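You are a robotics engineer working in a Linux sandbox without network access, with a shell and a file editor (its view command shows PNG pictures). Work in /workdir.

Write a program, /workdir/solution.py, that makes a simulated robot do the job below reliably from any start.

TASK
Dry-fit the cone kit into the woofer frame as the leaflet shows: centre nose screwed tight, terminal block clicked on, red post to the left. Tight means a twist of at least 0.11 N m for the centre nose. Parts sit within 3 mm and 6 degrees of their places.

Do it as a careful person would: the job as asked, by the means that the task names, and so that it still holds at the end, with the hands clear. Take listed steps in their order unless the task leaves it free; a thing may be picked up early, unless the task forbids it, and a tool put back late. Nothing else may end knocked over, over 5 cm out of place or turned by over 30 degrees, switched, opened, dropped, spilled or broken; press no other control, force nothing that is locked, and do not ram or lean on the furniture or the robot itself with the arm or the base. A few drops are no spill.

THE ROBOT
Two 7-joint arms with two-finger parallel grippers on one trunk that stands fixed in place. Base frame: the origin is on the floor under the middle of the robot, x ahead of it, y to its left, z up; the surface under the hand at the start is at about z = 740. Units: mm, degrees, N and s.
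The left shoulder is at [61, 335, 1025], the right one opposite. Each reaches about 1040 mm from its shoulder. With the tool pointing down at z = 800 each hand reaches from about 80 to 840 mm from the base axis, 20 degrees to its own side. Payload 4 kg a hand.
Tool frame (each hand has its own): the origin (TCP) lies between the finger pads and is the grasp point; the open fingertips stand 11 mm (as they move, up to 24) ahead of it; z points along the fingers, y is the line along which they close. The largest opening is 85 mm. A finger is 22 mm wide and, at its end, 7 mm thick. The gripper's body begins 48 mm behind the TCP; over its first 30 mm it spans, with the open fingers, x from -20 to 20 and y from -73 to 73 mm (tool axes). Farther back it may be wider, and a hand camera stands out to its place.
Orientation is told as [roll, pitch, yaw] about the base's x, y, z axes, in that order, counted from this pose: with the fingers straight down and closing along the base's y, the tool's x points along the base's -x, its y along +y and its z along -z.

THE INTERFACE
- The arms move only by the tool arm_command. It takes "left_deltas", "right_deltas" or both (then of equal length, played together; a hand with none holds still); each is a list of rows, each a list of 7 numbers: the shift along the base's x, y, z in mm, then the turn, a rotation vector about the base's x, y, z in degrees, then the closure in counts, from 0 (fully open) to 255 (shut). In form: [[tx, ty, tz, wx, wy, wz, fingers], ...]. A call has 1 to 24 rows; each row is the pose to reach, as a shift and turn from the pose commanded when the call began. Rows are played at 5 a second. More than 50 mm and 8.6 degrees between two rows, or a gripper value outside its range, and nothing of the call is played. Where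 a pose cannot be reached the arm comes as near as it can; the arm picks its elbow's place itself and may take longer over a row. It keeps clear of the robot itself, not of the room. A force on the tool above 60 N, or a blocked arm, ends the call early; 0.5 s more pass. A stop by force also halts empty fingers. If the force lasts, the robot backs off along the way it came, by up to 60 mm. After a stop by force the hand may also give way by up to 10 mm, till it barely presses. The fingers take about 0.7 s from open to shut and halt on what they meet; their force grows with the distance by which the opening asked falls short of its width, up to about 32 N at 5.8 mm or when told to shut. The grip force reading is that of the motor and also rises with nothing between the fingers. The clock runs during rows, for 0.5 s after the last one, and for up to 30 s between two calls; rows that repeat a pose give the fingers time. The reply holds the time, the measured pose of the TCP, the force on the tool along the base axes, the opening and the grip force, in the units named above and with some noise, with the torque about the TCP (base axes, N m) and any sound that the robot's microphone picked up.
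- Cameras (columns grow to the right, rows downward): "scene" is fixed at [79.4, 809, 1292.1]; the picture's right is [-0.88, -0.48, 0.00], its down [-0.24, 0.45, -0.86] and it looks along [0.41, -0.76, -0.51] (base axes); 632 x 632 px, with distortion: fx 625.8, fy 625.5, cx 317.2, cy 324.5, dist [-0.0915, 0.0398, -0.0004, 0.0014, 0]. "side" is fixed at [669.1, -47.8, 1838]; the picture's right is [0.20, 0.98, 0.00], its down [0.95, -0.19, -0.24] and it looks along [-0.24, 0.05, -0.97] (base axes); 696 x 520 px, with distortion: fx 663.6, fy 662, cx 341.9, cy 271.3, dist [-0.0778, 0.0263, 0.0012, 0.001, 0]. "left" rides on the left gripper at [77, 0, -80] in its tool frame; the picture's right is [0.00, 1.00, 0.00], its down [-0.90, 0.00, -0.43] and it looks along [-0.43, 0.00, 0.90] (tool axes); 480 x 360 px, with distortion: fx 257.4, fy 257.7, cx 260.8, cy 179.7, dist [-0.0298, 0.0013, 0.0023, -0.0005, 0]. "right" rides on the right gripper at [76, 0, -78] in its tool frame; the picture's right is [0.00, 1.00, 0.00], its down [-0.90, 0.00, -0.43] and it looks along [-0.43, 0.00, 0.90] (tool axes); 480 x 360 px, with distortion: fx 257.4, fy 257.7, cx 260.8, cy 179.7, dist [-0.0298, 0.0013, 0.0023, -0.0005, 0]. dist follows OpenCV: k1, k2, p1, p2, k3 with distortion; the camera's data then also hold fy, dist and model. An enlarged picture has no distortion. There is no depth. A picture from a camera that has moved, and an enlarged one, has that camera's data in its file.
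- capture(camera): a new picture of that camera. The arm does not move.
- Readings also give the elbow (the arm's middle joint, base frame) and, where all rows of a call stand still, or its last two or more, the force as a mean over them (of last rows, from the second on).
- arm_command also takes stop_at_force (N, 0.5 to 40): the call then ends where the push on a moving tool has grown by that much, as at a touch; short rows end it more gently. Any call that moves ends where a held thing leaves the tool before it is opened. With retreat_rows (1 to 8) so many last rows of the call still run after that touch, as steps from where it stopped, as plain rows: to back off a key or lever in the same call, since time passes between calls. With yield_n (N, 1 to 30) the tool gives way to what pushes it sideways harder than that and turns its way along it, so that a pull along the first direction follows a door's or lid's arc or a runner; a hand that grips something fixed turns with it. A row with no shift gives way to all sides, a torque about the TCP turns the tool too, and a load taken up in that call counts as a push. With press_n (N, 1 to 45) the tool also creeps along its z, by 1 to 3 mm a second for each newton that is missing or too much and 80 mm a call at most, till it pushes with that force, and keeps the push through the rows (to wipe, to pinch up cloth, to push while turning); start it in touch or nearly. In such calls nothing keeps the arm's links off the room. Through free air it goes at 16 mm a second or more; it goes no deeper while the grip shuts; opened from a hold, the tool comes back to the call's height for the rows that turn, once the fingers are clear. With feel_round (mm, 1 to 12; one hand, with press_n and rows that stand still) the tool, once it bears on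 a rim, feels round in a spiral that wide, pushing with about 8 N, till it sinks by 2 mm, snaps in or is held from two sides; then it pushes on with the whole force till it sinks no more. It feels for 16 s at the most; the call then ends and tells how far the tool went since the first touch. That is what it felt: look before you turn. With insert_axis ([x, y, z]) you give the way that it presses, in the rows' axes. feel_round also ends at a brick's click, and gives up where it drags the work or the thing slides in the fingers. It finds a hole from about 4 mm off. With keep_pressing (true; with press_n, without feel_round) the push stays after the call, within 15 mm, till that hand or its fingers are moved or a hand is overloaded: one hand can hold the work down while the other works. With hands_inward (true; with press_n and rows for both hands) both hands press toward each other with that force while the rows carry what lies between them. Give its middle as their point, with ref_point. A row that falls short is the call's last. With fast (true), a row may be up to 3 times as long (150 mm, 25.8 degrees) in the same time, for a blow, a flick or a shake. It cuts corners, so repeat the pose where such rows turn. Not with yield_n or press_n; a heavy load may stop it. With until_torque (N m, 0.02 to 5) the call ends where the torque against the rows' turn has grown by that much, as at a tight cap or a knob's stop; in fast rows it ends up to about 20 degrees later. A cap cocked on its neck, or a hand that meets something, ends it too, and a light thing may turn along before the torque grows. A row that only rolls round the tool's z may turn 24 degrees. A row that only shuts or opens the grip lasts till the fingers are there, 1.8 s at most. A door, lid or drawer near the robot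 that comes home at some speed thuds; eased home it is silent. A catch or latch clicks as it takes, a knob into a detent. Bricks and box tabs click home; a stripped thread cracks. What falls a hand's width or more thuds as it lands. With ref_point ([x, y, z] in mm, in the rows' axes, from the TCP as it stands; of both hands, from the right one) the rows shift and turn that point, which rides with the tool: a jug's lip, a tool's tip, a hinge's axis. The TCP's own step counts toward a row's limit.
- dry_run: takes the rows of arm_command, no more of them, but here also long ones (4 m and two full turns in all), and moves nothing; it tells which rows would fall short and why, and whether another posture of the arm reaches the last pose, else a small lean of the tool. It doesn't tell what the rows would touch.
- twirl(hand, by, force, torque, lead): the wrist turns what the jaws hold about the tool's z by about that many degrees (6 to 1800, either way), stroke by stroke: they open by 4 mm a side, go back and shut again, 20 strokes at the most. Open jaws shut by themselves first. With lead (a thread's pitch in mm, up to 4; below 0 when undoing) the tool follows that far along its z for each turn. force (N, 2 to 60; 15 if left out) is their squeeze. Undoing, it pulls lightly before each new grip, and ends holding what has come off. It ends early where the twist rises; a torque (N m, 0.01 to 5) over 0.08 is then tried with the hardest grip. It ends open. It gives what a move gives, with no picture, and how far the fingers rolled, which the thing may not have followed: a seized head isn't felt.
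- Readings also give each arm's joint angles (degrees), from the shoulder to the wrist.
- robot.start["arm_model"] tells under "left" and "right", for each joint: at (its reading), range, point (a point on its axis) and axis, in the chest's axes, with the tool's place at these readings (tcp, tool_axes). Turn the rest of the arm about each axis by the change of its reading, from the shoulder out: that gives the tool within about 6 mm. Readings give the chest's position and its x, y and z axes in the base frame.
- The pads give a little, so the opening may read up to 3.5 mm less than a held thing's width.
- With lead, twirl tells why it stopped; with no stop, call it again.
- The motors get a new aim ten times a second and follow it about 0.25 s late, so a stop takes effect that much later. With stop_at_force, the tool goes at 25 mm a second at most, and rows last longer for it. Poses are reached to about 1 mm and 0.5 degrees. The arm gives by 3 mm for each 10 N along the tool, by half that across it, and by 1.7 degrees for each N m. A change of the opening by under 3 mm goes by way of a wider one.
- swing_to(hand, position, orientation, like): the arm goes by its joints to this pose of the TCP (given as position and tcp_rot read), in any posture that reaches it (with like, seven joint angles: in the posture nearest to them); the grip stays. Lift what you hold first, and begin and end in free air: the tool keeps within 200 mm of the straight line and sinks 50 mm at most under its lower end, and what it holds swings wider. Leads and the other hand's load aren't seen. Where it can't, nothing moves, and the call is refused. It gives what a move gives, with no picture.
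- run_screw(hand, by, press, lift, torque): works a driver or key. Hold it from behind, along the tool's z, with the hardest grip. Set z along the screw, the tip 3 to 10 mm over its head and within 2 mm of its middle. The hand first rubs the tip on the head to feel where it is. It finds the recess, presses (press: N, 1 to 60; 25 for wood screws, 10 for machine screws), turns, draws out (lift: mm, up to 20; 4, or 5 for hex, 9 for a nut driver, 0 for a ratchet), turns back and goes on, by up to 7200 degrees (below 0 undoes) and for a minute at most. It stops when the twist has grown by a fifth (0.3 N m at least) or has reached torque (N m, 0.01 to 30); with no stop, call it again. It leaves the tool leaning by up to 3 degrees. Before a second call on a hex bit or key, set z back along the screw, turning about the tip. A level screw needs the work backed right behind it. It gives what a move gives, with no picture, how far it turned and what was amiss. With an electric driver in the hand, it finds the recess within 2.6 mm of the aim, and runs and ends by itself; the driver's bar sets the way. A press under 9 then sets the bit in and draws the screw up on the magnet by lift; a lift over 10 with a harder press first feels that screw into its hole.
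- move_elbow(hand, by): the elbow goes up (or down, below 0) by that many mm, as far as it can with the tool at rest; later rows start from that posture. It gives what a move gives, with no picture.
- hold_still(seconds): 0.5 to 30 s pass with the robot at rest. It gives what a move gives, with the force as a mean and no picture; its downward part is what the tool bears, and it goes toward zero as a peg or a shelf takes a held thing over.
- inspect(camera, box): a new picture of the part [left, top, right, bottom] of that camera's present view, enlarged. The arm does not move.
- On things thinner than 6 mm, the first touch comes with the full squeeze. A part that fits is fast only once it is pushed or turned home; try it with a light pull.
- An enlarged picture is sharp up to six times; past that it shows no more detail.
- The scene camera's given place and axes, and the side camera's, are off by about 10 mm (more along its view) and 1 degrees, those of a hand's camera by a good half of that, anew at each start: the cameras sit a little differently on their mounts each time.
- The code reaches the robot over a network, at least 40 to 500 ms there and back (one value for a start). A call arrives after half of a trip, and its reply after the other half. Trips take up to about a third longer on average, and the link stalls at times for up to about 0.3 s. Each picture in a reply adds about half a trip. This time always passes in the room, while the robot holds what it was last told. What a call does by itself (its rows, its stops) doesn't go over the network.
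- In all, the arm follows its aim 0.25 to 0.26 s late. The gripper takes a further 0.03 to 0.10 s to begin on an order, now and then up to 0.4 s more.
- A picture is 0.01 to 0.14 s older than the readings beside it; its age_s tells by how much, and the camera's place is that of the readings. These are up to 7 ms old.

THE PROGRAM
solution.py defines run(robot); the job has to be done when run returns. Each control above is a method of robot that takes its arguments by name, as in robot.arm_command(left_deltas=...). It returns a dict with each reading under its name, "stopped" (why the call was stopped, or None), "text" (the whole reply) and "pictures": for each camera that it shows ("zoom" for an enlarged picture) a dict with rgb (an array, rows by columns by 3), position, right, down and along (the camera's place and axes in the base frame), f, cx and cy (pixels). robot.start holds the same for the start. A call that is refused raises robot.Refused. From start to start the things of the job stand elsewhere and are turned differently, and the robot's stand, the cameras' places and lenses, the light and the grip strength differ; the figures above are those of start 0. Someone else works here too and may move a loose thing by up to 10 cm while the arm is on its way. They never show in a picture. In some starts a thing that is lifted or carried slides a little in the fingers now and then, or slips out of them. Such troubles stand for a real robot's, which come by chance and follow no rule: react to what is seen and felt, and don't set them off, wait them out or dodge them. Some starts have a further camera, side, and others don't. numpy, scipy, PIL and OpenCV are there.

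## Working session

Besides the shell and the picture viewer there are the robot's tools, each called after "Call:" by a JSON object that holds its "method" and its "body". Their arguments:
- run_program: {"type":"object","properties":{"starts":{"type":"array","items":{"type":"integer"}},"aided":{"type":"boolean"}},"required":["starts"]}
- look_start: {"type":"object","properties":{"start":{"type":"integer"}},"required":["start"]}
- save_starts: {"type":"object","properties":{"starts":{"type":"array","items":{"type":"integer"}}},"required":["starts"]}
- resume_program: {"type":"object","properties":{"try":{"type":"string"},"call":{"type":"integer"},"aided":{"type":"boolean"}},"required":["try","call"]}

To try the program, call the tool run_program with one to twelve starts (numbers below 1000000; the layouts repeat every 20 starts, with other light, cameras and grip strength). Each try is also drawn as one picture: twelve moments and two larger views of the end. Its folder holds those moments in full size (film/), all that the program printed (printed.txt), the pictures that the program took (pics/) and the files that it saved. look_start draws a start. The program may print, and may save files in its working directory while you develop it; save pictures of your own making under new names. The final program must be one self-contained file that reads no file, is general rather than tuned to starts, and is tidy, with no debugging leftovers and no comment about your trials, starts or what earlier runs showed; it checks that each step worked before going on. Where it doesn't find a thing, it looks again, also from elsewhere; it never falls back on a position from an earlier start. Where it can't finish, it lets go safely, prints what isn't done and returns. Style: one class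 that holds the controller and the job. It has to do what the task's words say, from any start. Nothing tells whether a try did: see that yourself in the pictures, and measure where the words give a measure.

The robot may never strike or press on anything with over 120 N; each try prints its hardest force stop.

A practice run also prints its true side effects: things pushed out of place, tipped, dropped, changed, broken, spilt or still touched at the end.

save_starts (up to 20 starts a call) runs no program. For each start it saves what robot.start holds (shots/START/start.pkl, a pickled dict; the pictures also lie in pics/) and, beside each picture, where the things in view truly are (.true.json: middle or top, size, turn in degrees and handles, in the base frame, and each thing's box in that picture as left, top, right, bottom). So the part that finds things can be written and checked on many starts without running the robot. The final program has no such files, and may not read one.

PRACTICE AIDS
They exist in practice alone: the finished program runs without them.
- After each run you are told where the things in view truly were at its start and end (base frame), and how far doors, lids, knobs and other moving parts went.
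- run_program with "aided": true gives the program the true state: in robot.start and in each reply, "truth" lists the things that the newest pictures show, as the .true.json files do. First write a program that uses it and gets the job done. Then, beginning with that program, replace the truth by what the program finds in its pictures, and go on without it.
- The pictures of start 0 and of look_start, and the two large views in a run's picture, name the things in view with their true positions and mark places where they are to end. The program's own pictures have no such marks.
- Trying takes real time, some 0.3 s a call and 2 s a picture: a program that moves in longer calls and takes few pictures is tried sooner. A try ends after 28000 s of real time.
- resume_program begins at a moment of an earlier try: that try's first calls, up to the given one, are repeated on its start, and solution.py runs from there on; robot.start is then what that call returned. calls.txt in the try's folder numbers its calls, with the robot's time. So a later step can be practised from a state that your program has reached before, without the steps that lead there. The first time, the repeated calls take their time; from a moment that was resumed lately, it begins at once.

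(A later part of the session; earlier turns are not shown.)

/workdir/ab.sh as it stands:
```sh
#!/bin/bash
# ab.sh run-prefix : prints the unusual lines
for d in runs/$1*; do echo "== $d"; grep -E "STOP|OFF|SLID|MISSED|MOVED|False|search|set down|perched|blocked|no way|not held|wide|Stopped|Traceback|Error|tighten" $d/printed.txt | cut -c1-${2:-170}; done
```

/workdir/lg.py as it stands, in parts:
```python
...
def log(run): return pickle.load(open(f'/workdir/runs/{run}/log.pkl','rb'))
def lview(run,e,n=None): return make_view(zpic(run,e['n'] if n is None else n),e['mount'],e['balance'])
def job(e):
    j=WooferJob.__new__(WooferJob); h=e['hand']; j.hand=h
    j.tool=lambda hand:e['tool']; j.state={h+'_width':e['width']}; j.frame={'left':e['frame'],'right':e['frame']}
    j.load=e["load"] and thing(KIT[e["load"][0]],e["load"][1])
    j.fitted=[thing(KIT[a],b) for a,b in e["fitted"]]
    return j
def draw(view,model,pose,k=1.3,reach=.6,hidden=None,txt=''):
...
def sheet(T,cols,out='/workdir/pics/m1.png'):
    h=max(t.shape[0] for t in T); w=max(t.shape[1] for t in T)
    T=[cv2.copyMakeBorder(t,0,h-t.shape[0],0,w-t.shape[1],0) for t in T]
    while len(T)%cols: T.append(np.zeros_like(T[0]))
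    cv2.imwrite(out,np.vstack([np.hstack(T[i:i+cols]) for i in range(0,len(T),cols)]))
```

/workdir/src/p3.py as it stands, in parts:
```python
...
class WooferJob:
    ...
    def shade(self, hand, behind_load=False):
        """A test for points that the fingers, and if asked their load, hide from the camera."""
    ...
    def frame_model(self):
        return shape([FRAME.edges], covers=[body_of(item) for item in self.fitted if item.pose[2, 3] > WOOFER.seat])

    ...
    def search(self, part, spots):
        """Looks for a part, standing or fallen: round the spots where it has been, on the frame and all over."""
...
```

Call:
{"method": "run_program", "body": {"starts": [21,26,10,9,6,30], "aided": true}}

```text
start 21: the program ran to its end; ended at 607 s after 276 calls; force stops 0; side effects: none; picture: runs/019_start21/film.png
truly, at the start (base frame, mm): voice coil middle [317.0, 32.0, 769.0], turned -172.0 degrees; spider ring middle [316.0, 366.0, 746.0], turned -149.0 degrees; woofer cone middle [546.0, 275.0, 755.0], turned -111.0 degrees; treble cone middle [577.0, -84.0, 750.0], turned -76.0 degrees; gasket arc middle [436.0, -374.0, 745.0], turned 78.0 degrees; gasket arc middle [365.0, -259.0, 745.0], turned -159.0 degrees; gasket arc middle [544.0, -337.0, 745.0], turned -86.0 degrees; gasket arc middle [484.0, -95.0, 745.0], turned -129.0 degrees; centre nose middle [684.0, -200.0, 760.0], turned -164.0 degrees; terminal block middle [712.0, -281.0, 750.0], turned -27.0 degrees; woofer frame middle [466.0, 60.0, 782.0], turned -90.0 degrees; leaflet middle [761.0, 116.0, 873.0], turned -92.0 degrees
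truly, at the end (base frame, mm): voice coil middle [480.0, 61.0, 781.0], turned -167.0 degrees; spider ring middle [481.0, 60.0, 782.0], turned -149.0 degrees; woofer cone middle [480.0, 60.0, 803.0], turned -111.0 degrees; treble cone middle [481.0, 61.0, 814.0], turned -76.0 degrees; gasket arc middle [419.0, 60.0, 820.0], turned 90.0 degrees; gasket arc middle [480.0, -1.0, 820.0], turned 180.0 degrees; gasket arc middle [541.0, 60.0, 820.0], turned -90.0 degrees; gasket arc middle [481.0, 122.0, 820.0], turned 0.0 degrees; centre nose middle [480.0, 60.0, 833.0], turned -158.0 degrees; terminal block middle [384.0, 61.0, 822.0], turned -90.0 degrees; bezel ring middle [360.0, 620.0, 755.0], turned -90.0 degrees; round grille middle [460.0, 620.0, 744.0], turned -90.0 degrees; torn driver middle [560.0, 620.0, 754.0], turned -90.0 degrees; driver middle [440.0, 720.0, 754.0], turned -90.0 degrees; woofer frame middle [467.0, 60.0, 782.0], turned -90.0 degrees
true [ 1.  1. -0.] tilt 0'] #43
   frame q0.84 [-1.1  0.5] 0.0 yaw -270 #44
   probe [0. 0.] [0.1, 0.1, -0.1, 75.0] 13.2 
   check gasket q0.81 [-0.4  0.9] 0.9 True frame q0.96 [ 1.  -0.2] -0.1 #45
   => (True, True) 492.6 [('gasket', 419, 60, 820, 90, 0), ('gasket', 541, 60, 820, -90, 0)] [-457.  144.]
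gasket arc right t 503.9 at [ 368. -267.  786. -159.    0.   -0.] grip [  0.   0.  29. -90.   0.   0.] room 127 look q0.94 [0.8 0.3] #46
   squeeze 3.0 13.3 12.7   squeeze 7.5 13.3 32.9   hand 13.3 q0.96 [-0.3  0.7] 0.4 ['true [-1. -0.  0.] tilt 0'] #47
   frame q0.89 [-0.1 -0.3] -0.0 yaw -180 #48
   probe [0. 0.] [-0.5, 0.2, 0.2, 74.8] 13.3 
   check gasket q0.73 [-0.5  0.6] 0.2 True frame q0.87 [ 0.7 -0.1] -0.3 #49
   => (True, True) 526.9 [('gasket', 419, 60, 820, 90, 0), ('gasket', 480, -1, 820, 180, 0), ('gasket', 541, 60, 820, -90, 0)] [-457.  144.]
gasket arc right t 534.9 at [ 491. -100.  786. -129.    0.   -0.] grip [  0.   0.  29. -90.   0.   0.] room 30 look q0.99 [ 0.1 -0.2] #50
   squeeze 3.0 13.0 15.5   squeeze 7.5 13.0 32.9   hand 13.0 q0.98 [-0.8  1.3] 0.2 ['true [ 1. -1. -0.] tilt 1'] #51
   frame q0.92 [0.5 0.2] -0.2 yaw 0 #52
   probe [0. 0.] [0.1, 0.2, 0.1, 75.1] 13.0 
   ELBOW right 557.5 [ 350.9 -148.4 1271.8] 26 [316.9, -127.3, 1288.6] [-0.1 -0.3  0.6  0.1 -0.  -0. ] None
   check gasket q0.60 [-0.3 -0.9] -0.1 True frame q0.84 [-1.   0.1] -0.2 #53
   => (True, True) 559.5 [('gasket', 419, 60, 820, 90, 0), ('gasket', 480, -1, 820, 180, 0), ('gasket', 541, 60, 820, -90, 0), ('gasket', 481, 122, 820, 0, 0)] [-457.  144.]
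terminal block right t 570.3 at [ 713. -280.  796. -117.   -0.   -0.] grip [   0.    0.   28. -180.    0.    0.] room 89 look q0.98 [ 0.  -0.8] #54
   squeeze 3.0 32.0 12.1   squeeze 7.5 32.0 31.3   hand 32.0 q0.88 [-0.1  0. ] 0.7 ['true [ 0. -0.  0.] tilt 0'] #55
   frame q1.00 [ 0.2 -0.2] 0.0 yaw -180 #56
   probe [0. 0.] [-0.3, -0.3, 0.1, 71.3] 32.0 snap
   press 71.3 snap
   check termin q0.72 [-0.3 -0.3] 0.7 True frame q1.00 [0.3 0.1] -0.4 #57
   => (True, True) 598.9 [('termin', 384, 61, 822, -90, 0)] [-457.  144.]
   check gasket q0.85 [-0.2  0.8] 0.4 True frame q1.00 [-0.2 -0.1] -0.4 #58
   check gasket q0.75 [-0.5  0.2] -0.2 True frame q1.00 [-0.2 -0.1] -0.4 #58
   check gasket q0.72 [-0.9 -0.4] 0.0 True frame q1.00 [-0.2 -0.1] -0.4 #58
   check gasket q0.72 [-0.6 -0.5] 0.3 True frame q1.00 [-0.2 -0.1] -0.4 #58
   check termin q0.74 [-0.3 -0.3] 0.9 True frame q1.00 [-0.2 -0.1] -0.4 #58
The woofer is dry-fitted.

start 26: the program ran to its end; ended at 652 s after 300 calls; force stops 0; side effects: none; picture: runs/019_start26/film.png
truly, at the start (base frame, mm): voice coil middle [361.0, 161.0, 769.0], turned -124.0 degrees; spider ring middle [267.0, 259.0, 746.0], turned 145.0 degrees; woofer cone middle [479.0, 318.0, 755.0], turned -149.0 degrees; treble cone middle [496.0, -221.0, 750.0], turned -135.0 degrees; gasket arc middle [309.0, -172.0, 745.0], turned 67.0 degrees; gasket arc middle [236.0, -103.0, 745.0], turned -86.0 degrees; gasket arc middle [444.0, -120.0, 745.0], turned -26.0 degrees; gasket arc middle [329.0, -295.0, 745.0], turned -111.0 degrees; centre nose middle [563.0, -269.0, 760.0], turned 155.0 degrees; terminal block middle [614.0, -260.0, 750.0], turned 38.0 degrees; woofer frame middle [416.0, 10.0, 782.0],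 turned -90.0 degrees; leaflet middle [759.0, 39.0, 873.0], turned -86.0 degrees
truly, at the end (base frame, mm): voice coil middle [430.0, 10.0, 781.0], turned -126.0 degrees; spider ring middle [430.0, 10.0, 782.0], turned 148.0 degrees; woofer cone middle [430.0, 9.0, 803.0], turned -149.0 degrees; treble cone middle [430.0, 11.0, 814.0], turned -135.0 degrees; gasket arc middle [370.0, 11.0, 820.0], turned 89.0 degrees; gasket arc middle [431.0, 71.0, 820.0], turned 0.0 degrees; gasket arc middle [430.0, -51.0, 820.0], turned -180.0 degrees; gasket arc middle [492.0, 10.0, 820.0], turned -90.0 degrees; centre nose middle [430.0, 10.0, 833.0], turned 123.0 degrees; terminal block middle [334.0, 11.0, 822.0], turned -91.0 degrees; round grille middle [410.0, 570.0, 744.0], turned -90.0 degrees; bezel ring middle [310.0, 570.0, 755.0], turned -90.0 degrees; torn driver middle [510.0, 570.0, 754.0], turned -90.0 degrees; driver middle [390.0, 670.0, 754.0], turned -90.0 degrees
29. -90.   0.   0.] room 43 look q0.97 [1.2 1.4] #42
   squeeze 3.0 13.1 8.9   squeeze 7.5 13.1 24.8   hand 13.1 q0.98 [0.1 1.9] -0.7 ['true [ 0. -1.  0.] tilt 2'] #43
   frame q0.77 [0.7 0.5] 0.4 yaw -270 #44
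   probe [0. 0.] [-0.2, -0.4, 0.0, 75.9] 13.1 
   check gasket q0.84 [-0.7 -0.7] -0.8 True frame q0.88 [-0.3 -0.5] -0.2 #45
   => (True, True) 530.6 [('gasket', 369, 10, 820, 90, 0), ('gasket', 492, 10, 820, -90, 0)] [-414.  166.]
gasket arc right t 539.3 at [ 242. -103.  786. -266.    0.    0.] grip [ 0.  0. 29. 90.  0.  0.] room 78 look q1.00 [0.8 0.7] #46
   squeeze 3.0 13.2 10.5   squeeze 7.5 13.2 27.8   hand 13.2 q0.91 [-0.7  0.3] 0.4 ['true [ 1. -0. -0.] tilt 0'] #47
   frame q0.65 [-0.2 -1.3] 0.0 yaw -180 #48
   probe [0. 0.] [-0.0, -0.5, 0.0, 75.0] 13.2 
   check gasket q0.86 [-0.9 -0.2] 0.9 True frame q0.83 [0.3 1.1] -0.3 #49
   => (True, True) 563.0 [('gasket', 369, 10, 820, 90, 0), ('gasket', 431, 71, 820, 0, 0), ('gasket', 492, 10, 820, -90, 0)] [-414.  166.]
gasket arc right t 573.7 at [ 469. -131.  786. -230.    0.    0.] grip [ -6. -28.  29.  66.   0.   0.] room 35 look q0.92 [0.2 0.1] #50
   squeeze 3.0 12.9 7.9   squeeze 7.5 12.9 20.0   hand 12.9 q1.00 [ 0.8 -0.8] -0.6 ['true [0. 1. 0.] tilt 0'] #51
   frame q0.68 [0.3 1. ] 0.5 yaw -24 #52
   probe [0. 0.] [-0.5, 0.3, -0.1, 75.3] 12.9 
   check gasket q0.76 [-1.2  1.1] 1.0 True frame q0.81 [-0.5 -0.9] -0.4 #53
   => (True, True) 602.1 [('gasket', 369, 10, 820, 90, 0), ('gasket', 431, 71, 820, 0, 0), ('gasket', 430, -51, 820, -180, 0), ('gasket', 492, 10, 820, -90, 0)] [-414.  166.]
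terminal block right t 610.1 at [ 614. -260.  796.  -53.    0.   -0.] grip [   0.    0.   28. -180.    0.    0.] room 72 look q0.98 [ 0.7 -0. ] #54
   squeeze 3.0 31.9 8.0   squeeze 7.5 31.9 22.1   hand 31.9 q0.90 [-1.8  1.2] -0.7 ['true [ 2. -1. -0.] tilt 0'] #55
   frame q1.00 [-0.  -0.2] 0.3 yaw -181 #56
   probe [0. 0.] [-0.1, 0.5, 0.0, 76.3] 31.9 
   press 71.1 snap
   check termin q0.62 [-0.4  0.2] 0.1 True frame q0.96 [-0.1  0.1] -0.5 #57
   => (True, True) 640.8 [('termin', 334, 11, 822, -91, 0)] [-414.  166.]
   check gasket q0.78 [0.1 1.5] 1.1 True frame q0.98 [0.1 0.3] -0.6 #58
   check gasket q0.78 [-0.6 -0.6] -0.8 True frame q0.98 [0.1 0.3] -0.6 #58
   check gasket q0.91 [-0.6 -0.2] 1.0 True frame q0.98 [0.1 0.3] -0.6 #58
   check gasket q0.67 [-1.4  0.5] 0.8 True frame q0.98 [0.1 0.3] -0.6 #58
   check termin q0.62 [-0.4  0. ] 0.1 True frame q0.98 [0.1 0.3] -0.6 #58
The woofer is dry-fitted.

start 10: the program ran to its end; ended at 770 s after 361 calls; force stops 0; side effects: none; picture: runs/019_start10/film.png
truly, at the start (base frame, mm): voice coil middle [499.0, 69.0, 769.0], turned -2.0 degrees; spider ring middle [406.0, 268.0, 746.0], turned 9.0 degrees; woofer cone middle [541.0, 257.0, 755.0], turned 0.0 degrees; treble cone middle [634.0, -258.0, 750.0], turned 60.0 degrees; gasket arc middle [359.0, -267.0, 745.0], turned -73.0 degrees; gasket arc middle [595.0, -431.0, 745.0], turned -91.0 degrees; gasket arc middle [451.0, -238.0, 745.0], turned -51.0 degrees; gasket arc middle [428.0, -458.0, 745.0], turned 139.0 degrees; centre nose middle [611.0, -186.0, 760.0], turned 4.0 degrees; terminal block middle [533.0, -323.0, 750.0], turned -103.0 degrees; woofer frame middle [467.0, -40.0, 782.0], turned -90.0 degrees; leaflet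 middle [799.0, 92.0, 873.0], turned -92.0 degrees; torn driver middle [560.0, 520.0, 754.0], turned -90.0 degrees; round grille middle [460.0, 520.0, 744.0], turned -90.0 degrees
truly, at the end (base frame, mm): voice coil middle [480.0, -40.0, 781.0], turned 6.0 degrees; spider ring middle [480.0, -41.0, 782.0], turned 9.0 degrees; woofer cone middle [480.0, -40.0, 803.0], turned 4.0 degrees; treble cone middle [480.0, -41.0, 814.0], turned 60.0 degrees; gasket arc middle [480.0, 19.0, 820.0], turned 0.0 degrees; gasket arc middle [541.0, -41.0, 820.0], turned -90.0 degrees; gasket arc middle [420.0, -40.0, 820.0], turned 90.0 degrees; gasket arc middle [481.0, -102.0, 820.0], turned 180.0 degrees; centre nose middle [480.0, -40.0, 833.0], turned -42.0 degrees; terminal block middle [384.0, -40.0, 822.0], turned -91.0 degrees; bezel ring middle [360.0, 520.0, 755.0], turned -90.0 degrees; round grille middle [460.0, 520.0, 744.0], turned -90.0 degrees; torn driver middle [560.0, 520.0, 754.0], turned -90.0 degrees
-0.1, 78.3] 13.3 
   probe [-0.8 -0.5] [-2.0, -1.4, -0.1, 75.0] 13.3 
   check gasket q0.88 [-2.5  0.1] -0.1 True frame q0.85 [1.4 0.8] 0.0 #53
   => (True, True) 639.6 [('gasket', 480, 19, 820, 0, 0), ('gasket', 541, -41, 820, -90, 0), ('gasket', 481, -102, 820, 179, 0)] [-413.  143.]
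gasket arc right t 648.0 at [ 458. -234.  786. -231.   -0.   -0.] grip [ 0.  0. 29. 90.  0.  0.] room 64 look q0.96 [0.2 0.6] #54
   squeeze 3.0 13.0 11.2   squeeze 7.5 13.0 22.7   hand 13.0 q1.00 [-0.9  0. ] -0.2 ['true [ 1. -0.  0.] tilt 0'] #55
   frame q0.77 [ 2.1 -0.6] 0.1 yaw -90 #56
   probe [0. 0.] [0.6, -0.4, 0.1, 75.1] 13.0 
   check gasket q0.84 [-1.   0.2] 1.0 True frame q0.92 [-1.8  0.3] -0.1 #57
   => (True, True) 672.8 [('gasket', 480, 19, 820, 0, 0), ('gasket', 541, -41, 820, -90, 0), ('gasket', 420, -40, 820, 90, 0), ('gasket', 481, -102, 820, 180, 0)] [-413.  143.]
terminal block right t 682.1 at [ 533. -321.  796. -193.    0.    0.] grip [   0.    0.   28. -180.    0.    0.] room 150 look q0.99 [-0.4 -0.2] #58
   squeeze 3.0 32.1 8.9   squeeze 7.5 32.1 21.7   hand 32.1 q0.50 [4.7 0.6] 0.9 ['true [-5. -1.  8.] tilt 5'] #59
   frame q1.00 [-0.4  0.4] 0.0 yaw -180 #60
   set down [ 356. -191.  740.] 0.0 [array([  -5.,    1.,   28., -179.,    0.,    0.])] 698.6
   down 710.9 [ 0.5 -0.3  8.1  0.3  0.1 -0.1] [28.0, 31.6, 3.5, 129.6, -5.6, 18.7, -18.6] 32.1 stopped in row 4 (right hand): the force on the tool changed
   => MOVED 718.0 [('termin', 352, -191, 750, -89, 0)] [-413.  143.]
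   search terminal block [ 351. -188.  898.] [(array([ 353., -191.]), 2, 0, 1.0)] #62
terminal block right t 733.7 at [ 352. -194.  796.    2.    0.    0.] grip [ 0.  0. 28.  0.  0.  0.] room 66 look q0.98 [0.7 0.4] #63
   squeeze 3.0 31.9 9.3   squeeze 7.5 31.9 22.0   hand 31.9 q0.87 [-0.3 -0.6] -1.1 ['true [ 1.  0. -0.] tilt 0'] #64
   frame q0.97 [ 0.3 -0. ] -0.2 yaw 0 #65
   probe [0. 0.] [0.6, 0.2, 0.2, 71.0] 31.9 snap
   press 70.9 snap
   check termin q0.74 [-0.2 -0. ] -0.6 True frame q1.00 [-0.4  0. ] -0.1 #66
   => (True, True) 762.1 [('termin', 384, -40, 822, -91, 0)] [-413.  143.]
   check gasket q0.97 [0.8 0.9] -0.2 True frame q1.00 [0.2 0. ] -0.1 #67
   check gasket q0.91 [-0.3 -1. ] -0.4 True frame q1.00 [0.2 0. ] -0.1 #67
   check gasket q0.97 [-2.6  0.1] -0.0 True frame q1.00 [0.2 0. ] -0.1 #67
   check gasket q0.86 [-0.8  0.6] 1.0 True frame q1.00 [0.2 0. ] -0.1 #67
   check termin q0.77 [-0.2 -0.2] -0.6 True frame q1.00 [0.2 0. ] -0.1 #67
The woofer is dry-fitted.

start 9: the program ran to its end; ended at 803 s after 314 calls; force stops 0; side effects: none; picture: runs/019_start9/film.png
truly, at the start (base frame, mm): voice coil middle [315.0, 287.0, 769.0], turned -98.0 degrees; spider ring middle [376.0, 404.0, 746.0], turned -37.0 degrees; woofer cone middle [488.0, 245.0, 755.0], turned 105.0 degrees; treble cone middle [617.0, -57.0, 750.0], turned 106.0 degrees; gasket arc middle [445.0, -251.0, 745.0], turned 10.0 degrees; gasket arc middle [325.0, -266.0, 745.0], turned -27.0 degrees; gasket arc middle [515.0, -84.0, 745.0], turned 46.0 degrees; gasket arc middle [564.0, -213.0, 745.0], turned 106.0 degrees; centre nose middle [710.0, -152.0, 760.0], turned 85.0 degrees; terminal block middle [681.0, -204.0, 750.0], turned -64.0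 degrees; woofer frame middle [466.0, 60.0, 782.0], turned -90.0 degrees; leaflet middle [790.0, 109.0, 873.0], turned -97.0 degrees
truly, at the end (base frame, mm): voice coil middle [481.0, 60.0, 781.0], turned -101.0 degrees; spider ring middle [480.0, 60.0, 782.0], turned -37.0 degrees; woofer cone middle [481.0, 60.0, 803.0], turned 104.0 degrees; treble cone middle [481.0, 61.0, 814.0], turned 105.0 degrees; gasket arc middle [481.0, 122.0, 820.0], turned 0.0 degrees; gasket arc middle [541.0, 58.0, 820.0], turned -91.0 degrees; gasket arc middle [479.0, -1.0, 820.0], turned 179.0 degrees; gasket arc middle [419.0, 61.0, 820.0], turned 89.0 degrees; centre nose middle [480.0, 60.0, 833.0], turned 33.0 degrees; terminal block middle [384.0, 61.0, 822.0], turned -90.0 degrees; bezel ring middle [360.0, 620.0, 755.0], turned -90.0 degrees; round grille middle [460.0, 620.0, 744.0], turned -90.0 degrees; woofer frame middle [467.0, 60.0, 782.0], turned -91.0 degrees
  29. -90.   0.   0.] room 165 look q1.00 [1.5 1. ] #46
   squeeze 3.0 13.5 14.5   squeeze 7.5 12.9 37.6   hand 12.9 q0.93 [0.3 1. ] -1.0 ['true [ 1. -1. -0.] tilt 0'] #47
   frame q0.95 [-0.4 -1. ] -0.3 yaw -90 #48
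   probe [0. 0.] [0.1, -0.3, -0.1, 74.8] 12.9 
   check gasket q0.80 [-0.4 -1.7] -1.0 True frame q0.93 [0.5 0.9] -0.3 #49
   => (True, True) 666.6 [('gasket', 481, 122, 820, 0, 0), ('gasket', 541, 58, 820, -91, 0), ('gasket', 419, 60, 820, 90, 0)] [-433.  143.]
gasket arc right t 681.6 at [ 494. -102.  786. -290.   -0.    0.] grip [ -6.  28.  29. -66.   0.   0.] room 45 look q0.96 [-0.1 -1.7] #50
   squeeze 3.0 12.7 12.6   squeeze 7.5 12.4 36.4   hand 12.4 q0.93 [2.4 1.9] -2.6 ['true [ 1. -2.  0.] tilt 1'] #51
   frame q0.98 [-0.6 -0.2] -0.0 yaw -157 #52
   probe [0. 0.] [0.2, -1.0, 0.1, 76.0] 12.4 
   check gasket q0.76 [-0.2 -1.1] -0.4 True frame q0.89 [0.6 0.1] -0.3 #53
   => (True, True) 712.9 [('gasket', 481, 122, 820, 0, 0), ('gasket', 541, 59, 820, -91, 0), ('gasket', 479, -1, 820, 179, 0), ('gasket', 419, 60, 820, 90, 0)] [-433.  143.]
terminal block right t 722.3 at [ 682. -204.  796. -154.   -0.   -0.] grip [   0.    0.   28. -180.    0.    0.] room 46 look q0.98 [ 0.1 -1.4] #54
   squeeze 3.0 32.0 10.5   STOP right 730.5 [ 680.6 -204.9  903.5 -153.7    0.3    0. ] 29.0 stopped in row 6 (right hand): the held thing left the tool; the commanded pose is now the measured one None
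   => MISSED 733.0 [('termin', 681, -202, 750, -74, 0)] [-433.  143.]
   search terminal block [ 681. -204.  740.] [(array([ 681., -203.]), 17, 0, 0.96)] #55
terminal block right t 753.8 at [ 681. -203.  796. -163.   -0.    0.] grip [   0.    0.   28. -180.    0.    0.] room 58 look q0.98 [-0.4 -0.7] #56
   squeeze 3.0 32.2 11.3   squeeze 7.5 32.2 35.5   hand 32.2 q0.88 [-0.2  1.4] -0.2 ['true [ 1. -1. -0.] tilt 0'] #57
   frame q1.00 [-0.5  0.1] 0.1 yaw -180 #58
   probe [0. 0.] [0.0, 0.2, 0.1, 78.2] 32.2 
   press 72.7 snap
   check termin q0.64 [-0.4  0.2] 0.7 True frame q0.85 [ 0.3 -0.4] -0.6 #59
   => (True, True) 789.7 [('termin', 384, 61, 822, -90, 0)] [-433.  143.]
   check gasket q0.60 [-0.2 -0.6] -0.7 True frame q0.92 [0.1 0.4] -0.5 #60
   check gasket q0.81 [0.4 0.2] 0.4 True frame q0.92 [0.1 0.4] -0.5 #60
   check gasket q0.67 [-1.  -0.2] 0.7 True frame q0.92 [0.1 0.4] -0.5 #60
   check gasket q0.70 [-0.8 -1.3] -0.5 True frame q0.92 [0.1 0.4] -0.5 #60
   check termin q0.63 [-0.4  0.2] 0.5 True frame q0.92 [0.1 0.4] -0.5 #60
The woofer is dry-fitted.

start 6: the program ran to its end; ended at 660 s after 300 calls; force stops 0; side effects: none; picture: runs/019_start6/film.png
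truly, at the start (base frame, mm): voice coil middle [361.0, 161.0, 769.0], turned -124.0 degrees; spider ring middle [267.0, 259.0, 746.0], turned 145.0 degrees; woofer cone middle [479.0, 317.0, 755.0], turned -149.0 degrees; treble cone middle [496.0, -221.0, 750.0], turned -135.0 degrees; gasket arc middle [309.0, -172.0, 745.0], turned 67.0 degrees; gasket arc middle [236.0, -103.0, 745.0], turned -86.0 degrees; gasket arc middle [444.0, -121.0, 745.0], turned -26.0 degrees; gasket arc middle [328.0, -296.0, 745.0], turned -111.0 degrees; centre nose middle [563.0, -269.0, 760.0], turned 155.0 degrees; terminal block middle [614.0, -260.0, 750.0], turned 38.0 degrees; woofer frame middle [416.0, 10.0, 782.0], turned -90.0 degrees
truly, at the end (base frame, mm): voice coil middle [430.0, 10.0, 781.0], turned -125.0 degrees; spider ring middle [430.0, 9.0, 782.0], turned 143.0 degrees; woofer cone middle [430.0, 10.0, 803.0], turned -150.0 degrees; treble cone middle [429.0, 10.0, 814.0], turned -135.0 degrees; gasket arc middle [368.0, 10.0, 820.0], turned 89.0 degrees; gasket arc middle [491.0, 8.0, 820.0], turned -91.0 degrees; gasket arc middle [430.0, 71.0, 820.0], turned -1.0 degrees; gasket arc middle [428.0, -52.0, 820.0], turned 179.0 degrees; centre nose middle [430.0, 9.0, 833.0], turned 161.0 degrees; terminal block middle [334.0, 11.0, 822.0], turned -91.0 degrees; round grille middle [410.0, 570.0, 744.0], turned -90.0 degrees; bezel ring middle [310.0, 570.0, 755.0], turned -90.0 degrees; torn driver middle [510.0, 570.0, 754.0], turned -90.0 degrees
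[0.1 0.8] -1.6 ['true [ 1. -0. -0.] tilt 0'] #45
   frame q0.92 [-0.9 -0.9] 0.0 yaw -91 #46
   probe [0. 0.] [0.2, -0.5, 0.1, 75.2] 13.0 
   check gasket q0.90 [-0.4 -1. ] -0.6 True frame q0.89 [0.7 0.9] -1.0 #47
   => (True, True) 536.5 [('gasket', 368, 10, 820, 89, 0), ('gasket', 491, 8, 820, -91, 0)] [-412.  166.]
gasket arc right t 545.2 at [ 424. -289.  786. -106.   -0.   -0.] grip [  0.   0.  29. -90.   0.   0.] room 105 look q0.98 [-0.4 -0.8] #48
   squeeze 3.0 13.6 19.7   squeeze 7.5 13.6 39.3   hand 13.6 q0.87 [-0.2  1.7] -1.4 ['true [ 1. -2. -0.] tilt 0'] #49
   frame q0.86 [-0.4 -0.2] 0.0 yaw -181 #50
   probe [0. 0.] [-0.1, -1.5, 0.1, 74.8] 13.6 
   check gasket q0.64 [-0.9 -1.1] -0.5 True frame q0.81 [ 0.2 -0.2] -1.0 #51
   => (True, True) 570.1 [('gasket', 368, 10, 820, 89, 0), ('gasket', 491, 8, 820, -91, 0), ('gasket', 428, -52, 820, 179, 0)] [-412.  166.]
   ELBOW right 573.0 [ 141.3  -69.  1347.2] 38 [180.7, -132.7, 1374.0] [-0.5  0.5  0.5  0.1  0.   0.2] None
gasket arc right t 580.4 at [ 470. -131.  786. -230.   -0.    0.] grip [ -6. -28.  29.  66.   0.   0.] room 34 look q0.98 [-3.7  1.2] #52
   squeeze 3.0 12.3 15.4   squeeze 7.5 12.3 14.6   hand 12.3 q1.00 [3.3 0.1] 2.5 ['true [ 1. -1. -0.] tilt 0'] #53
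   frame q0.70 [-0.5 -0.4] -0.0 yaw -205 #54
   probe [0. 0.] [0.1, 0.1, -0.1, 74.9] 12.3 
   check gasket q0.75 [-0.3  0.5] 0.4 True frame q0.80 [0.5 0.6] -0.9 #55
   => (True, True) 610.2 [('gasket', 368, 10, 820, 89, 0), ('gasket', 491, 8, 820, -91, 0), ('gasket', 430, 71, 820, -1, 0), ('gasket', 428, -52, 820, 179, 0)] [-412.  166.]
terminal block right t 619.6 at [ 614. -260.  796. -232.    0.    0.] grip [ 0.  0. 28.  0.  0.  0.] room 77 look q0.94 [-0.5 -0.4] #56
   squeeze 3.0 32.2 14.3   squeeze 7.5 32.2 37.2   hand 32.2 q0.87 [ 0.9 -0.2] -0.6 ['true [-2.  0.  2.] tilt 1'] #57
   frame q1.00 [0.3 0.4] 0.1 yaw -1 #58
   probe [0. 0.] [0.3, 0.2, -0.1, 79.1] 32.2 
   press 73.1 snap
   check termin q0.73 [-0.1 -0.2] 0.3 True frame q1.00 [ 0.1 -0.1] -1.0 #59
   => (True, True) 651.2 [('termin', 334, 11, 822, -91, 0)] [-412.  166.]
   check gasket q0.84 [0.3 1.5] 1.0 True frame q1.00 [ 0.  -0.3] -1.2 #60
   check gasket q0.88 [-0.5 -0.4] -0.4 True frame q1.00 [ 0.  -0.3] -1.2 #60
   check gasket q0.89 [-0.8 -0.6] -0.1 True frame q1.00 [ 0.  -0.3] -1.2 #60
   check gasket q0.64 [-0.5  1.3] 0.8 True frame q1.00 [ 0.  -0.3] -1.2 #60
   check termin q0.74 [-0.2 -0.3] 0.6 True frame q1.00 [ 0.  -0.3] -1.2 #60
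The woofer is dry-fitted.

start 30: the program ran to its end; ended at 660 s after 279 calls; force stops 0; side effects: none; picture: runs/019_start30/film.png
truly, at the start (base frame, mm): voice coil middle [499.0, 69.0, 769.0], turned -2.0 degrees; spider ring middle [406.0, 268.0, 746.0], turned 9.0 degrees; woofer cone middle [541.0, 257.0, 755.0], turned 0.0 degrees; treble cone middle [634.0, -258.0, 750.0], turned 60.0 degrees; gasket arc middle [359.0, -267.0, 745.0], turned -73.0 degrees; gasket arc middle [595.0, -431.0, 745.0], turned -91.0 degrees; gasket arc middle [451.0, -238.0, 745.0], turned -51.0 degrees; gasket arc middle [428.0, -458.0, 745.0], turned 139.0 degrees; centre nose middle [611.0, -186.0, 760.0], turned 4.0 degrees; terminal block middle [533.0, -323.0, 750.0], turned -103.0 degrees; woofer frame middle [467.0, -40.0, 782.0], turned -90.0 degrees; leaflet middle [799.0, 92.0, 873.0], turned -92.0 degrees
truly, at the end (base frame, mm): voice coil middle [480.0, -39.0, 781.0], turned 3.0 degrees; spider ring middle [480.0, -39.0, 782.0], turned 9.0 degrees; woofer cone middle [480.0, -39.0, 803.0], turned 0.0 degrees; treble cone middle [480.0, -39.0, 814.0], turned 59.0 degrees; gasket arc middle [482.0, 22.0, 820.0], turned -1.0 degrees; gasket arc middle [480.0, -100.0, 820.0], turned 180.0 degrees; gasket arc middle [542.0, -39.0, 820.0], turned -90.0 degrees; gasket arc middle [418.0, -39.0, 820.0], turned 90.0 degrees; centre nose middle [480.0, -40.0, 833.0], turned 12.0 degrees; terminal block middle [384.0, -39.0, 822.0], turned -90.0 degrees; bezel ring middle [360.0, 520.0, 755.0], turned -90.0 degrees; round grille middle [460.0, 520.0, 744.0], turned -90.0 degrees; torn driver middle [560.0, 520.0, 754.0], turned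 -90.0 degrees; driver middle [440.0, 620.0, 754.0], turned -90.0 degrees
k q0.94 [0.2 0.3] #44
   squeeze 3.0 13.4 13.6   squeeze 7.5 13.4 38.1   hand 13.4 q0.91 [-0.7  0.4] 0.3 ['true [ 0.  0. -0.] tilt 0'] #45
   frame q0.59 [ 0.5 -0.3] -0.0 yaw -180 #46
   probe [0. 0.] [-0.5, 0.1, -0.3, 75.2] 13.4 
   check gasket q1.00 [-0.9 -0.4] -0.7 True frame q0.88 [0.6 0.2] 0.3 #47
   => (True, True) 535.9 [('gasket', 480, -100, 820, 180, 0), ('gasket', 542, -39, 820, -90, 0)] [-417.  141.]
gasket arc right t 546.8 at [ 422. -465.  786.  -40.    0.    0.] grip [ 0.  0. 29. 90.  0.  0.] room 124 look q0.95 [1.5 1.2] #48
   squeeze 3.0 13.1 13.8   squeeze 7.5 13.1 39.1   hand 13.1 q1.00 [0.9 0.4] 0.4 ['true [-0. -1. -0.] tilt 1'] #49
   frame q0.84 [-0.1 -0.9] 0.0 yaw -90 #50
   probe [0. 0.] [-0.1, -0.6, -0.1, 75.2] 13.1 
   check gasket q0.83 [0.2 0.1] 2.3 True frame q0.67 [-0.2 -2.1] -1.5 #51
   => (True, True) 572.4 [('gasket', 481, -100, 820, 180, 0), ('gasket', 542, -39, 820, -90, 0), ('gasket', 418, -40, 820, 91, 0)] [-430.  167.]
gasket arc right t 581.4 at [ 305. -264.  786.  -68.    0.    0.] grip [  0.   0.  29. -90.   0.   0.] room 147 look q1.00 [0.6 0.1] #52
   squeeze 3.0 13.3 13.7   squeeze 7.5 13.3 39.1   hand 13.3 q0.96 [-1.1  1.9] 0.2 ['true [ 0. -2. -0.] tilt 2'] #53
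   frame q0.77 [1.7 2.6] 1.1 yaw -1 #54
   probe [0. 0.] [0.5, 0.1, -0.1, 75.0] 13.3 
   check gasket q0.65 [-0.8 -2.1] -0.8 True frame q0.91 [-1.6  0.9] -0.3 #55
   => (True, True) 606.3 [('gasket', 482, 22, 820, -1, 0), ('gasket', 480, -100, 820, 180, 0), ('gasket', 542, -39, 820, -90, 0), ('gasket', 418, -40, 820, 91, 0)] [-430.  167.]
terminal block right t 619.5 at [ 534. -322.  796. -193.   -0.   -0.] grip [   0.    0.   28. -180.    0.    0.] room 152 look q0.98 [-0.6  0.2] #56
   squeeze 3.0 31.6 15.5   squeeze 7.5 31.6 37.6   hand 31.6 q0.86 [ 0.1 -0.5] -0.0 ['true [1. 0. 0.] tilt 0'] #57
   frame q0.90 [-0.4 -0.8] 0.4 yaw -180 #58
   probe [0. 0.] [-0.5, -0.2, 0.2, 71.2] 31.6 snap
   press 71.1 snap
   check termin q0.63 [-0.2  0.2] 0.3 True frame q0.77 [0.3 0.4] -0.1 #59
   => (True, True) 647.9 [('termin', 384, -39, 822, -90, 0)] [-430.  167.]
   check gasket q0.88 [0.4 0.9] 0.5 True frame q0.75 [-0.  -0.2] -0.1 #60
   check gasket q0.85 [-1.4  0.4] -0.2 True frame q0.75 [-0.  -0.2] -0.1 #60
   check gasket q0.77 [ 0.8 -0.9] 0.2 True frame q0.75 [-0.  -0.2] -0.1 #60
   check gasket q0.78 [-0.1 -1.4] -0.8 True frame q0.75 [-0.  -0.2] -0.1 #60
   check termin q0.62 [-0.3  0.3] 0.3 True frame q0.75 [-0.  -0.2] -0.1 #60
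The woofer is dry-fitted.
```

```bash
cd /workdir && mkdir -p src_019 && cp src/* src_019/ && ./ab.sh 019 190; echo; grep -ho "squeeze 3.0 [0-9.]* [0-9.]*" runs/019_*/printed.txt | awk '{k=int($3/4); n[k]++; if(!(k in mn)||$3<mn[k])mn[k]=$3; if($3>mx[k])mx[k]=$3; if(!(k in fn)||$4<fn[k])fn[k]=$4; if($4>fx[k])fx[k]=$4} END{for(k in n)print k,n[k],mn[k],mx[k],fn[k],fx[k]}' | sort -n
```

```text
== runs/019_start10
   squeeze 3.0 26.3 6.4   STOP left 102.9 [499.3  62.6 904.2 255.1   0.   -0.1] 22.3 stopped in row 2 (left hand): the held thing left the tool; the commanded pose is now the measured one No
   check voice  q0.21 [1.9 0.5] 0.0 False frame q0.91 [-0.2  0. ] 0.1 #19
   check voice  q0.16 [3. 0.] -0.0 False frame q0.92 [-0.1 -0.2] 0.1 #20
   => (False, False) 109.5 [('voice ', 502, 70, 769, 8, 0)] [-413.  143.]
   search voice coil [499.  70. 740.] [(array([502.,  71.]), 0, 0, 0.93)] #21
   tighten -8.9 [-0.01, 0.06, 0.15] 22.5 71.1  
   set down [ 356. -191.  740.] 0.0 [array([  -5.,    1.,   28., -179.,    0.,    0.])] 698.6
   => MOVED 718.0 [('termin', 352, -191, 750, -89, 0)] [-413.  143.]
   search terminal block [ 351. -188.  898.] [(array([ 353., -191.]), 2, 0, 1.0)] #62
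== runs/019_start21
   tighten -0.7 [0.02, 0.01, 0.03] 22.7 72.6 stopped in row 3 (right hand): the torque grew by the amount asked; th 
== runs/019_start26
   tighten -1.0 [0.0, -0.03, -0.05] 22.1 73.7 stopped in row 3 (right hand): the torque grew by the amount asked; th 
== runs/019_start30
   tighten -0.4 [-0.02, 0.02, -0.03] 22.7 72.4 stopped in row 3 (right hand): the torque grew by the amount asked; th 
   => MISSED 490.8 [('gasket', 298, -268, 745, -68, 0), ('gasket', 595, -431, 745, -91, 0), ('gasket', 542, -40, 820, -90, 0), ('gasket', 428, -458, 745, 139, 0)] [-417.  141.]
   search gasket arc [ 366. -264.  740.] [(array([ 603., -431.]), -1, 0, 0.99), (array([ 422., -465.]), -130, 0, 0.93), (array([ 306., -264.]), 22, 0, 1.0)] #43
== runs/019_start6
   tighten -0.9 [0.01, -0.01, -0.08] 22.6 73.1 stopped in row 4 (right hand): the torque grew by the amount asked; th 
   => MISSED 463.9 [('gasket', 309, -172, 745, 67, 0), ('gasket', 236, -103, 745, -86, 0), ('gasket', 444, -121, 745, -26, 0), ('gasket', 416, -286, 745, -106, 0)] [-412.  166.]
   search gasket arc [ 335. -299.  740.] [(array([ 301., -169.]), 157, 0, 1.0), (array([ 447., -113.]), 64, 0, 1.0), (array([ 244., -102.]), 4, 0, 0.84), (array([ 424., -288.]), -16, 0, 1.0)
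== runs/019_start9
   tighten -0.4 [0.02, -0.04, -0.14] 22.8 73.2 stopped in row 4 (right hand): the torque grew by the amount asked; th 
   squeeze 3.0 32.0 10.5   STOP right 730.5 [ 680.6 -204.9  903.5 -153.7    0.3    0. ] 29.0 stopped in row 6 (right hand): the held thing left the tool; the commanded pose is now the measur
   => MISSED 733.0 [('termin', 681, -202, 750, -74, 0)] [-433.  143.]
   search terminal block [ 681. -204.  740.] [(array([ 681., -203.]), 17, 0, 0.96)] #55

3 24 12.3 13.6 7.9 19.7
5 6 22.5 23.2 7.7 15.0
6 7 25.3 26.6 6.4 15.2
7 3 31.6 31.9 8.0 15.5
8 17 32.0 33.0 7.4 15.4
12 6 50.6 51.9 8.1 16.4
```

```bash
cd /workdir && grep -n -A9 "^gasket arc" runs/019_start10/printed.txt | cut -c1-200 | sed -n 1,42p; cat > t3.py <<'EOF'
import re,glob,numpy as np
for f in sorted(glob.glob('runs/01[6789]*/printed.txt')):
    L=[l for l in open(f) if '=> (True, True)' in l]
    get=lambda l:eval(re.search(r'(\[\(.*\)\])',l).group(1))
    try:
        nose=get([l for l in L if "'centre'" in l][-1])[0]; arcs=get([l for l in L if "'gasket'" in l][-1])
    except Exception as e: continue
    o=[]
    for a in arcs:
        d=np.array(a[1:3])-nose[1:3]; k=np.round(np.degrees(np.arctan2(d[1],d[0]))/90)*90; u=np.array([np.cos(np.radians(k)),np.sin(np.radians(k))])
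        o.append((int(round(d@u)),int(round(d@[-u[1],u[0]])),a[3]-820,int((a[4]+90-k+180)%360-180),a[5]))
    print(f[5:17],o)
EOF
python t3.py
```

```text
56:gasket arc right t 531.1 at [ 423. -466.  785. -221.    0.    0.] grip [  0.   0.  29. -90.   0.   0.] room 124 look q0.97 [-0.   0.4] #42
57-   squeeze 3.0 13.2 9.4   squeeze 7.5 12.9 23.2   hand 12.9 q0.96 [2.  1.6] -2.6 ['true [ 1. -2. -0.] tilt 0'] #43
58-   frame q0.84 [-0.3  0.6] 0.0 yaw -181 #44
59-   probe [0. 0.] [0.4, 0.2, 0.2, 75.7] 12.9 
60-   check gasket q0.82 [-0.3  0.3] -0.6 True frame q0.78 [ 0.5 -0.2] -0.2 #45
61-   => (True, True) 557.5 [('gasket', 481, -102, 820, 179, 0)] [-413.  143.]
62:gasket arc right t 568.3 at [ 603. -432.  786. -271.    0.   -0.] grip [ 0.  0. 29. 90.  0.  0.] room 82 look q0.99 [-0.1  0.5] #46
63-   squeeze 3.0 13.2 11.0   squeeze 7.5 12.8 23.0   hand 12.8 q1.00 [ 2.8 -0.6] 2.1 ['true [-1.  1.  0.] tilt 1'] #47
64-   frame q0.57 [-0.6  1.2] 0.0 yaw -270 #48
65-   probe [0. 0.] [0.2, -0.5, 0.0, 76.4] 12.8 
66-   probe [-0.5  1. ] [-0.8, 0.4, 0.0, 76.4] 12.8 
67-   probe [1.2 1.2] [0.9, 1.9, 0.1, 79.8] 12.8 
68-   probe [-1.2 -1.5] [-0.7, -1.1, 0.1, 76.2] 12.8 
69-   check gasket q0.78 [-0.6  0.6] 1.1 True frame q0.78 [ 0.5 -1.3] -0.2 #49
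70-   => (True, True) 602.6 [('gasket', 541, -40, 820, -90, 0), ('gasket', 481, -102, 820, 179, 0)] [-413.  143.]
71:gasket arc right t 611.3 at [ 366. -265.  786. -253.    0.    0.] grip [ 0.  0. 29. 90.  0.  0.] room 43 look q0.99 [0.5 0.8] #50
72-   squeeze 3.0 13.3 8.9   squeeze 7.5 13.3 23.1   hand 13.3 q0.98 [0.1 0.4] -0.3 ['true [ 0. -1. -0.] tilt 0'] #51
73-   frame q0.62 [-1.6 -0.5] -0.0 yaw -180 #52
74-   probe [0. 0.] [0.9, 0.7, -0.1, 78.3] 13.3 
75-   probe [-0.8 -0.5] [-2.0, -1.4, -0.1, 75.0] 13.3 
76-   check gasket q0.88 [-2.5  0.1] -0.1 True frame q0.85 [1.4 0.8] 0.0 #53
77-   => (True, True) 639.6 [('gasket', 480, 19, 820, 0, 0), ('gasket', 541, -41, 820, -90, 0), ('gasket', 481, -102, 820, 179, 0)] [-413.  143.]
78:gasket arc right t 648.0 at [ 458. -234.  786. -231.   -0.   -0.] grip [ 0.  0. 29. 90.  0.  0.] room 64 look q0.96 [0.2 0.6] #54
79-   squeeze 3.0 13.0 11.2   squeeze 7.5 13.0 22.7   hand 13.0 q1.00 [-0.9  0. ] -0.2 ['true [ 1. -0.  0.] tilt 0'] #55
80-   frame q0.77 [ 2.1 -0.6] 0.1 yaw -90 #56
81-   probe [0. 0.] [0.6, -0.4, 0.1, 75.1] 13.0 
82-   check gasket q0.84 [-1.   0.2] 1.0 True frame q0.92 [-1.8  0.3] -0.1 #57
83-   => (True, True) 672.8 [('gasket', 480, 19, 820, 0, 0), ('gasket', 541, -41, 820, -90, 0), ('gasket', 420, -40, 820, 90, 0), ('gasket', 481, -102, 820, 180, 0)] [-413.  143.]
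84-terminal block right t 682.1 at [ 533. -321.  796. -193.    0.    0.] grip [   0.    0.   28. -180.    0.    0.] room 150 look q0.99 [-0.4 -0.2] #58
85-   squeeze 3.0 32.1 8.9   squeeze 7.5 32.1 21.7   hand 32.1 q0.50 [4.7 0.6] 0.9 ['true [-5. -1.  8.] tilt 5'] #59
86-   frame q1.00 [-0.4  0.4] 0.0 yaw -180 #60
87-   set down [ 356. -191.  740.] 0.0 [array([  -5.,    1.,   28., -179.,    0.,    0.])] 698.6
017_start0/p [(62, 0, 0, 0, 0), (61, 0, 0, 0, 0), (62, -1, 0, -1, 0)]
017_start1/p [(61, -2, 0, -2, 0), (61, -2, 0, -2, 0), (61, -3, 0, -3, 0), (61, -3, 0, -3, 0)]
017_start10/ [(60, -1, 0, 1, 0), (63, 0, 0, 0, 0), (61, -2, 0, -1, 0), (61, 1, 0, 0, 0)]
017_start2/p [(63, -2, 0, -2, 0), (61, -3, 0, -3, 0), (61, -1, 0, -1, 0), (61, -1, 0, -1, 0)]
017_start4/p [(62, -2, 0, -2, 0), (60, -2, 0, -2, 0), (60, -2, 0, -2, 0), (62, -4, 0, -3, 0)]
017_start6/p [(62, 0, 0, 0, 0), (62, -1, 0, -1, 0), (60, 1, 0, 0, 0), (60, -1, 0, -1, 0)]
017_start9/p [(61, -1, 0, 0, 0), (60, 0, 0, 1, 0), (61, 1, 0, -1, 0)]
018_start21/ [(61, -1, 0, -2, 0), (62, -1, 0, -1, 0), (61, -2, 0, -2, 0), (61, -2, 0, -1, 0)]
018_start26/ [(61, -1, 0, -1, 0), (60, -1, 0, -1, 0), (61, -2, 0, 179, 180), (62, -2, 0, -1, 0)]
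018_start29/ [(61, -1, 0, 0, 0), (61, 0, 0, 1, 0), (62, 1, 0, 1, 0), (61, 0, 0, 0, 0)]
018_start3/p [(62, 0, 0, 1, 0), (61, 0, 0, 0, 0), (62, 1, 0, 1, 0), (62, 0, 0, 1, 0)]
018_start30/ [(62, -2, 0, -1, 0), (61, 0, 0, 0, 0), (61, 0, 0, 1, 0), (61, 0, 0, 0, 0)]
018_start33/ [(60, 1, 0, 1, 0), (62, 1, 0, 1, 0), (61, 0, 0, 0, 0), (61, 2, 0, 1, 0)]
018_start5/p [(61, -2, 0, 0, 0), (61, -1, 0, -2, 0), (62, -3, 0, -2, 0), (60, -2, 0, -2, 0)]
018_start7/p [(61, 0, 0, 1, 0), (62, 0, 0, 0, 0), (61, 1, 0, 0, 0), (61, 0, 0, 0, 0)]
019_start10/ [(59, 0, 0, 0, 0), (61, -1, 0, 0, 0), (60, 0, 0, 0, 0), (62, 1, 0, 0, 0)]
019_start21/ [(61, 0, 0, 0, 0), (61, 0, 0, 0, 0), (61, 0, 0, 0, 0), (62, -1, 0, 0, 0)]
019_start26/ [(61, 0, 0, 0, 0), (61, -1, 0, 0, 0), (61, 0, 0, 0, 0), (62, 0, 0, 0, 0)]
019_start30/ [(62, -2, 0, -1, 0), (60, 0, 0, 0, 0), (62, 1, 0, 0, 0), (62, 0, 0, 1, 0)]
019_start6/p [(62, -1, 0, -1, 0), (61, -1, 0, -1, 0), (62, 0, 0, -1, 0), (61, -2, 0, -1, 0)]
019_start9/p [(62, -1, 0, 0, 0), (61, -1, 0, -1, 0), (61, -1, 0, -1, 0), (61, 0, 0, 0, 0)]
```

```bash
cd /workdir && cat > t3.py <<'EOF'
from lg import *
T=[]
for run,n in (('019_start30',51),('019_start30',54),('019_start30',60),('019_start10',52),('019_start10',48),('019_start10',53)):
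    e=[e for e in log(run) if e['n']==n][0]; v=lview(run,e); j=job(e)
    hid=j.shade(e['hand'],behind_load=e['load'] is not None)
    T.append(draw(v,j.frame_model(),e['frame'],k=1.25,hidden=hid,txt=f'{run} {n}'))
sheet(T,3)
EOF
python t3.py
```

```text
(no output)
```

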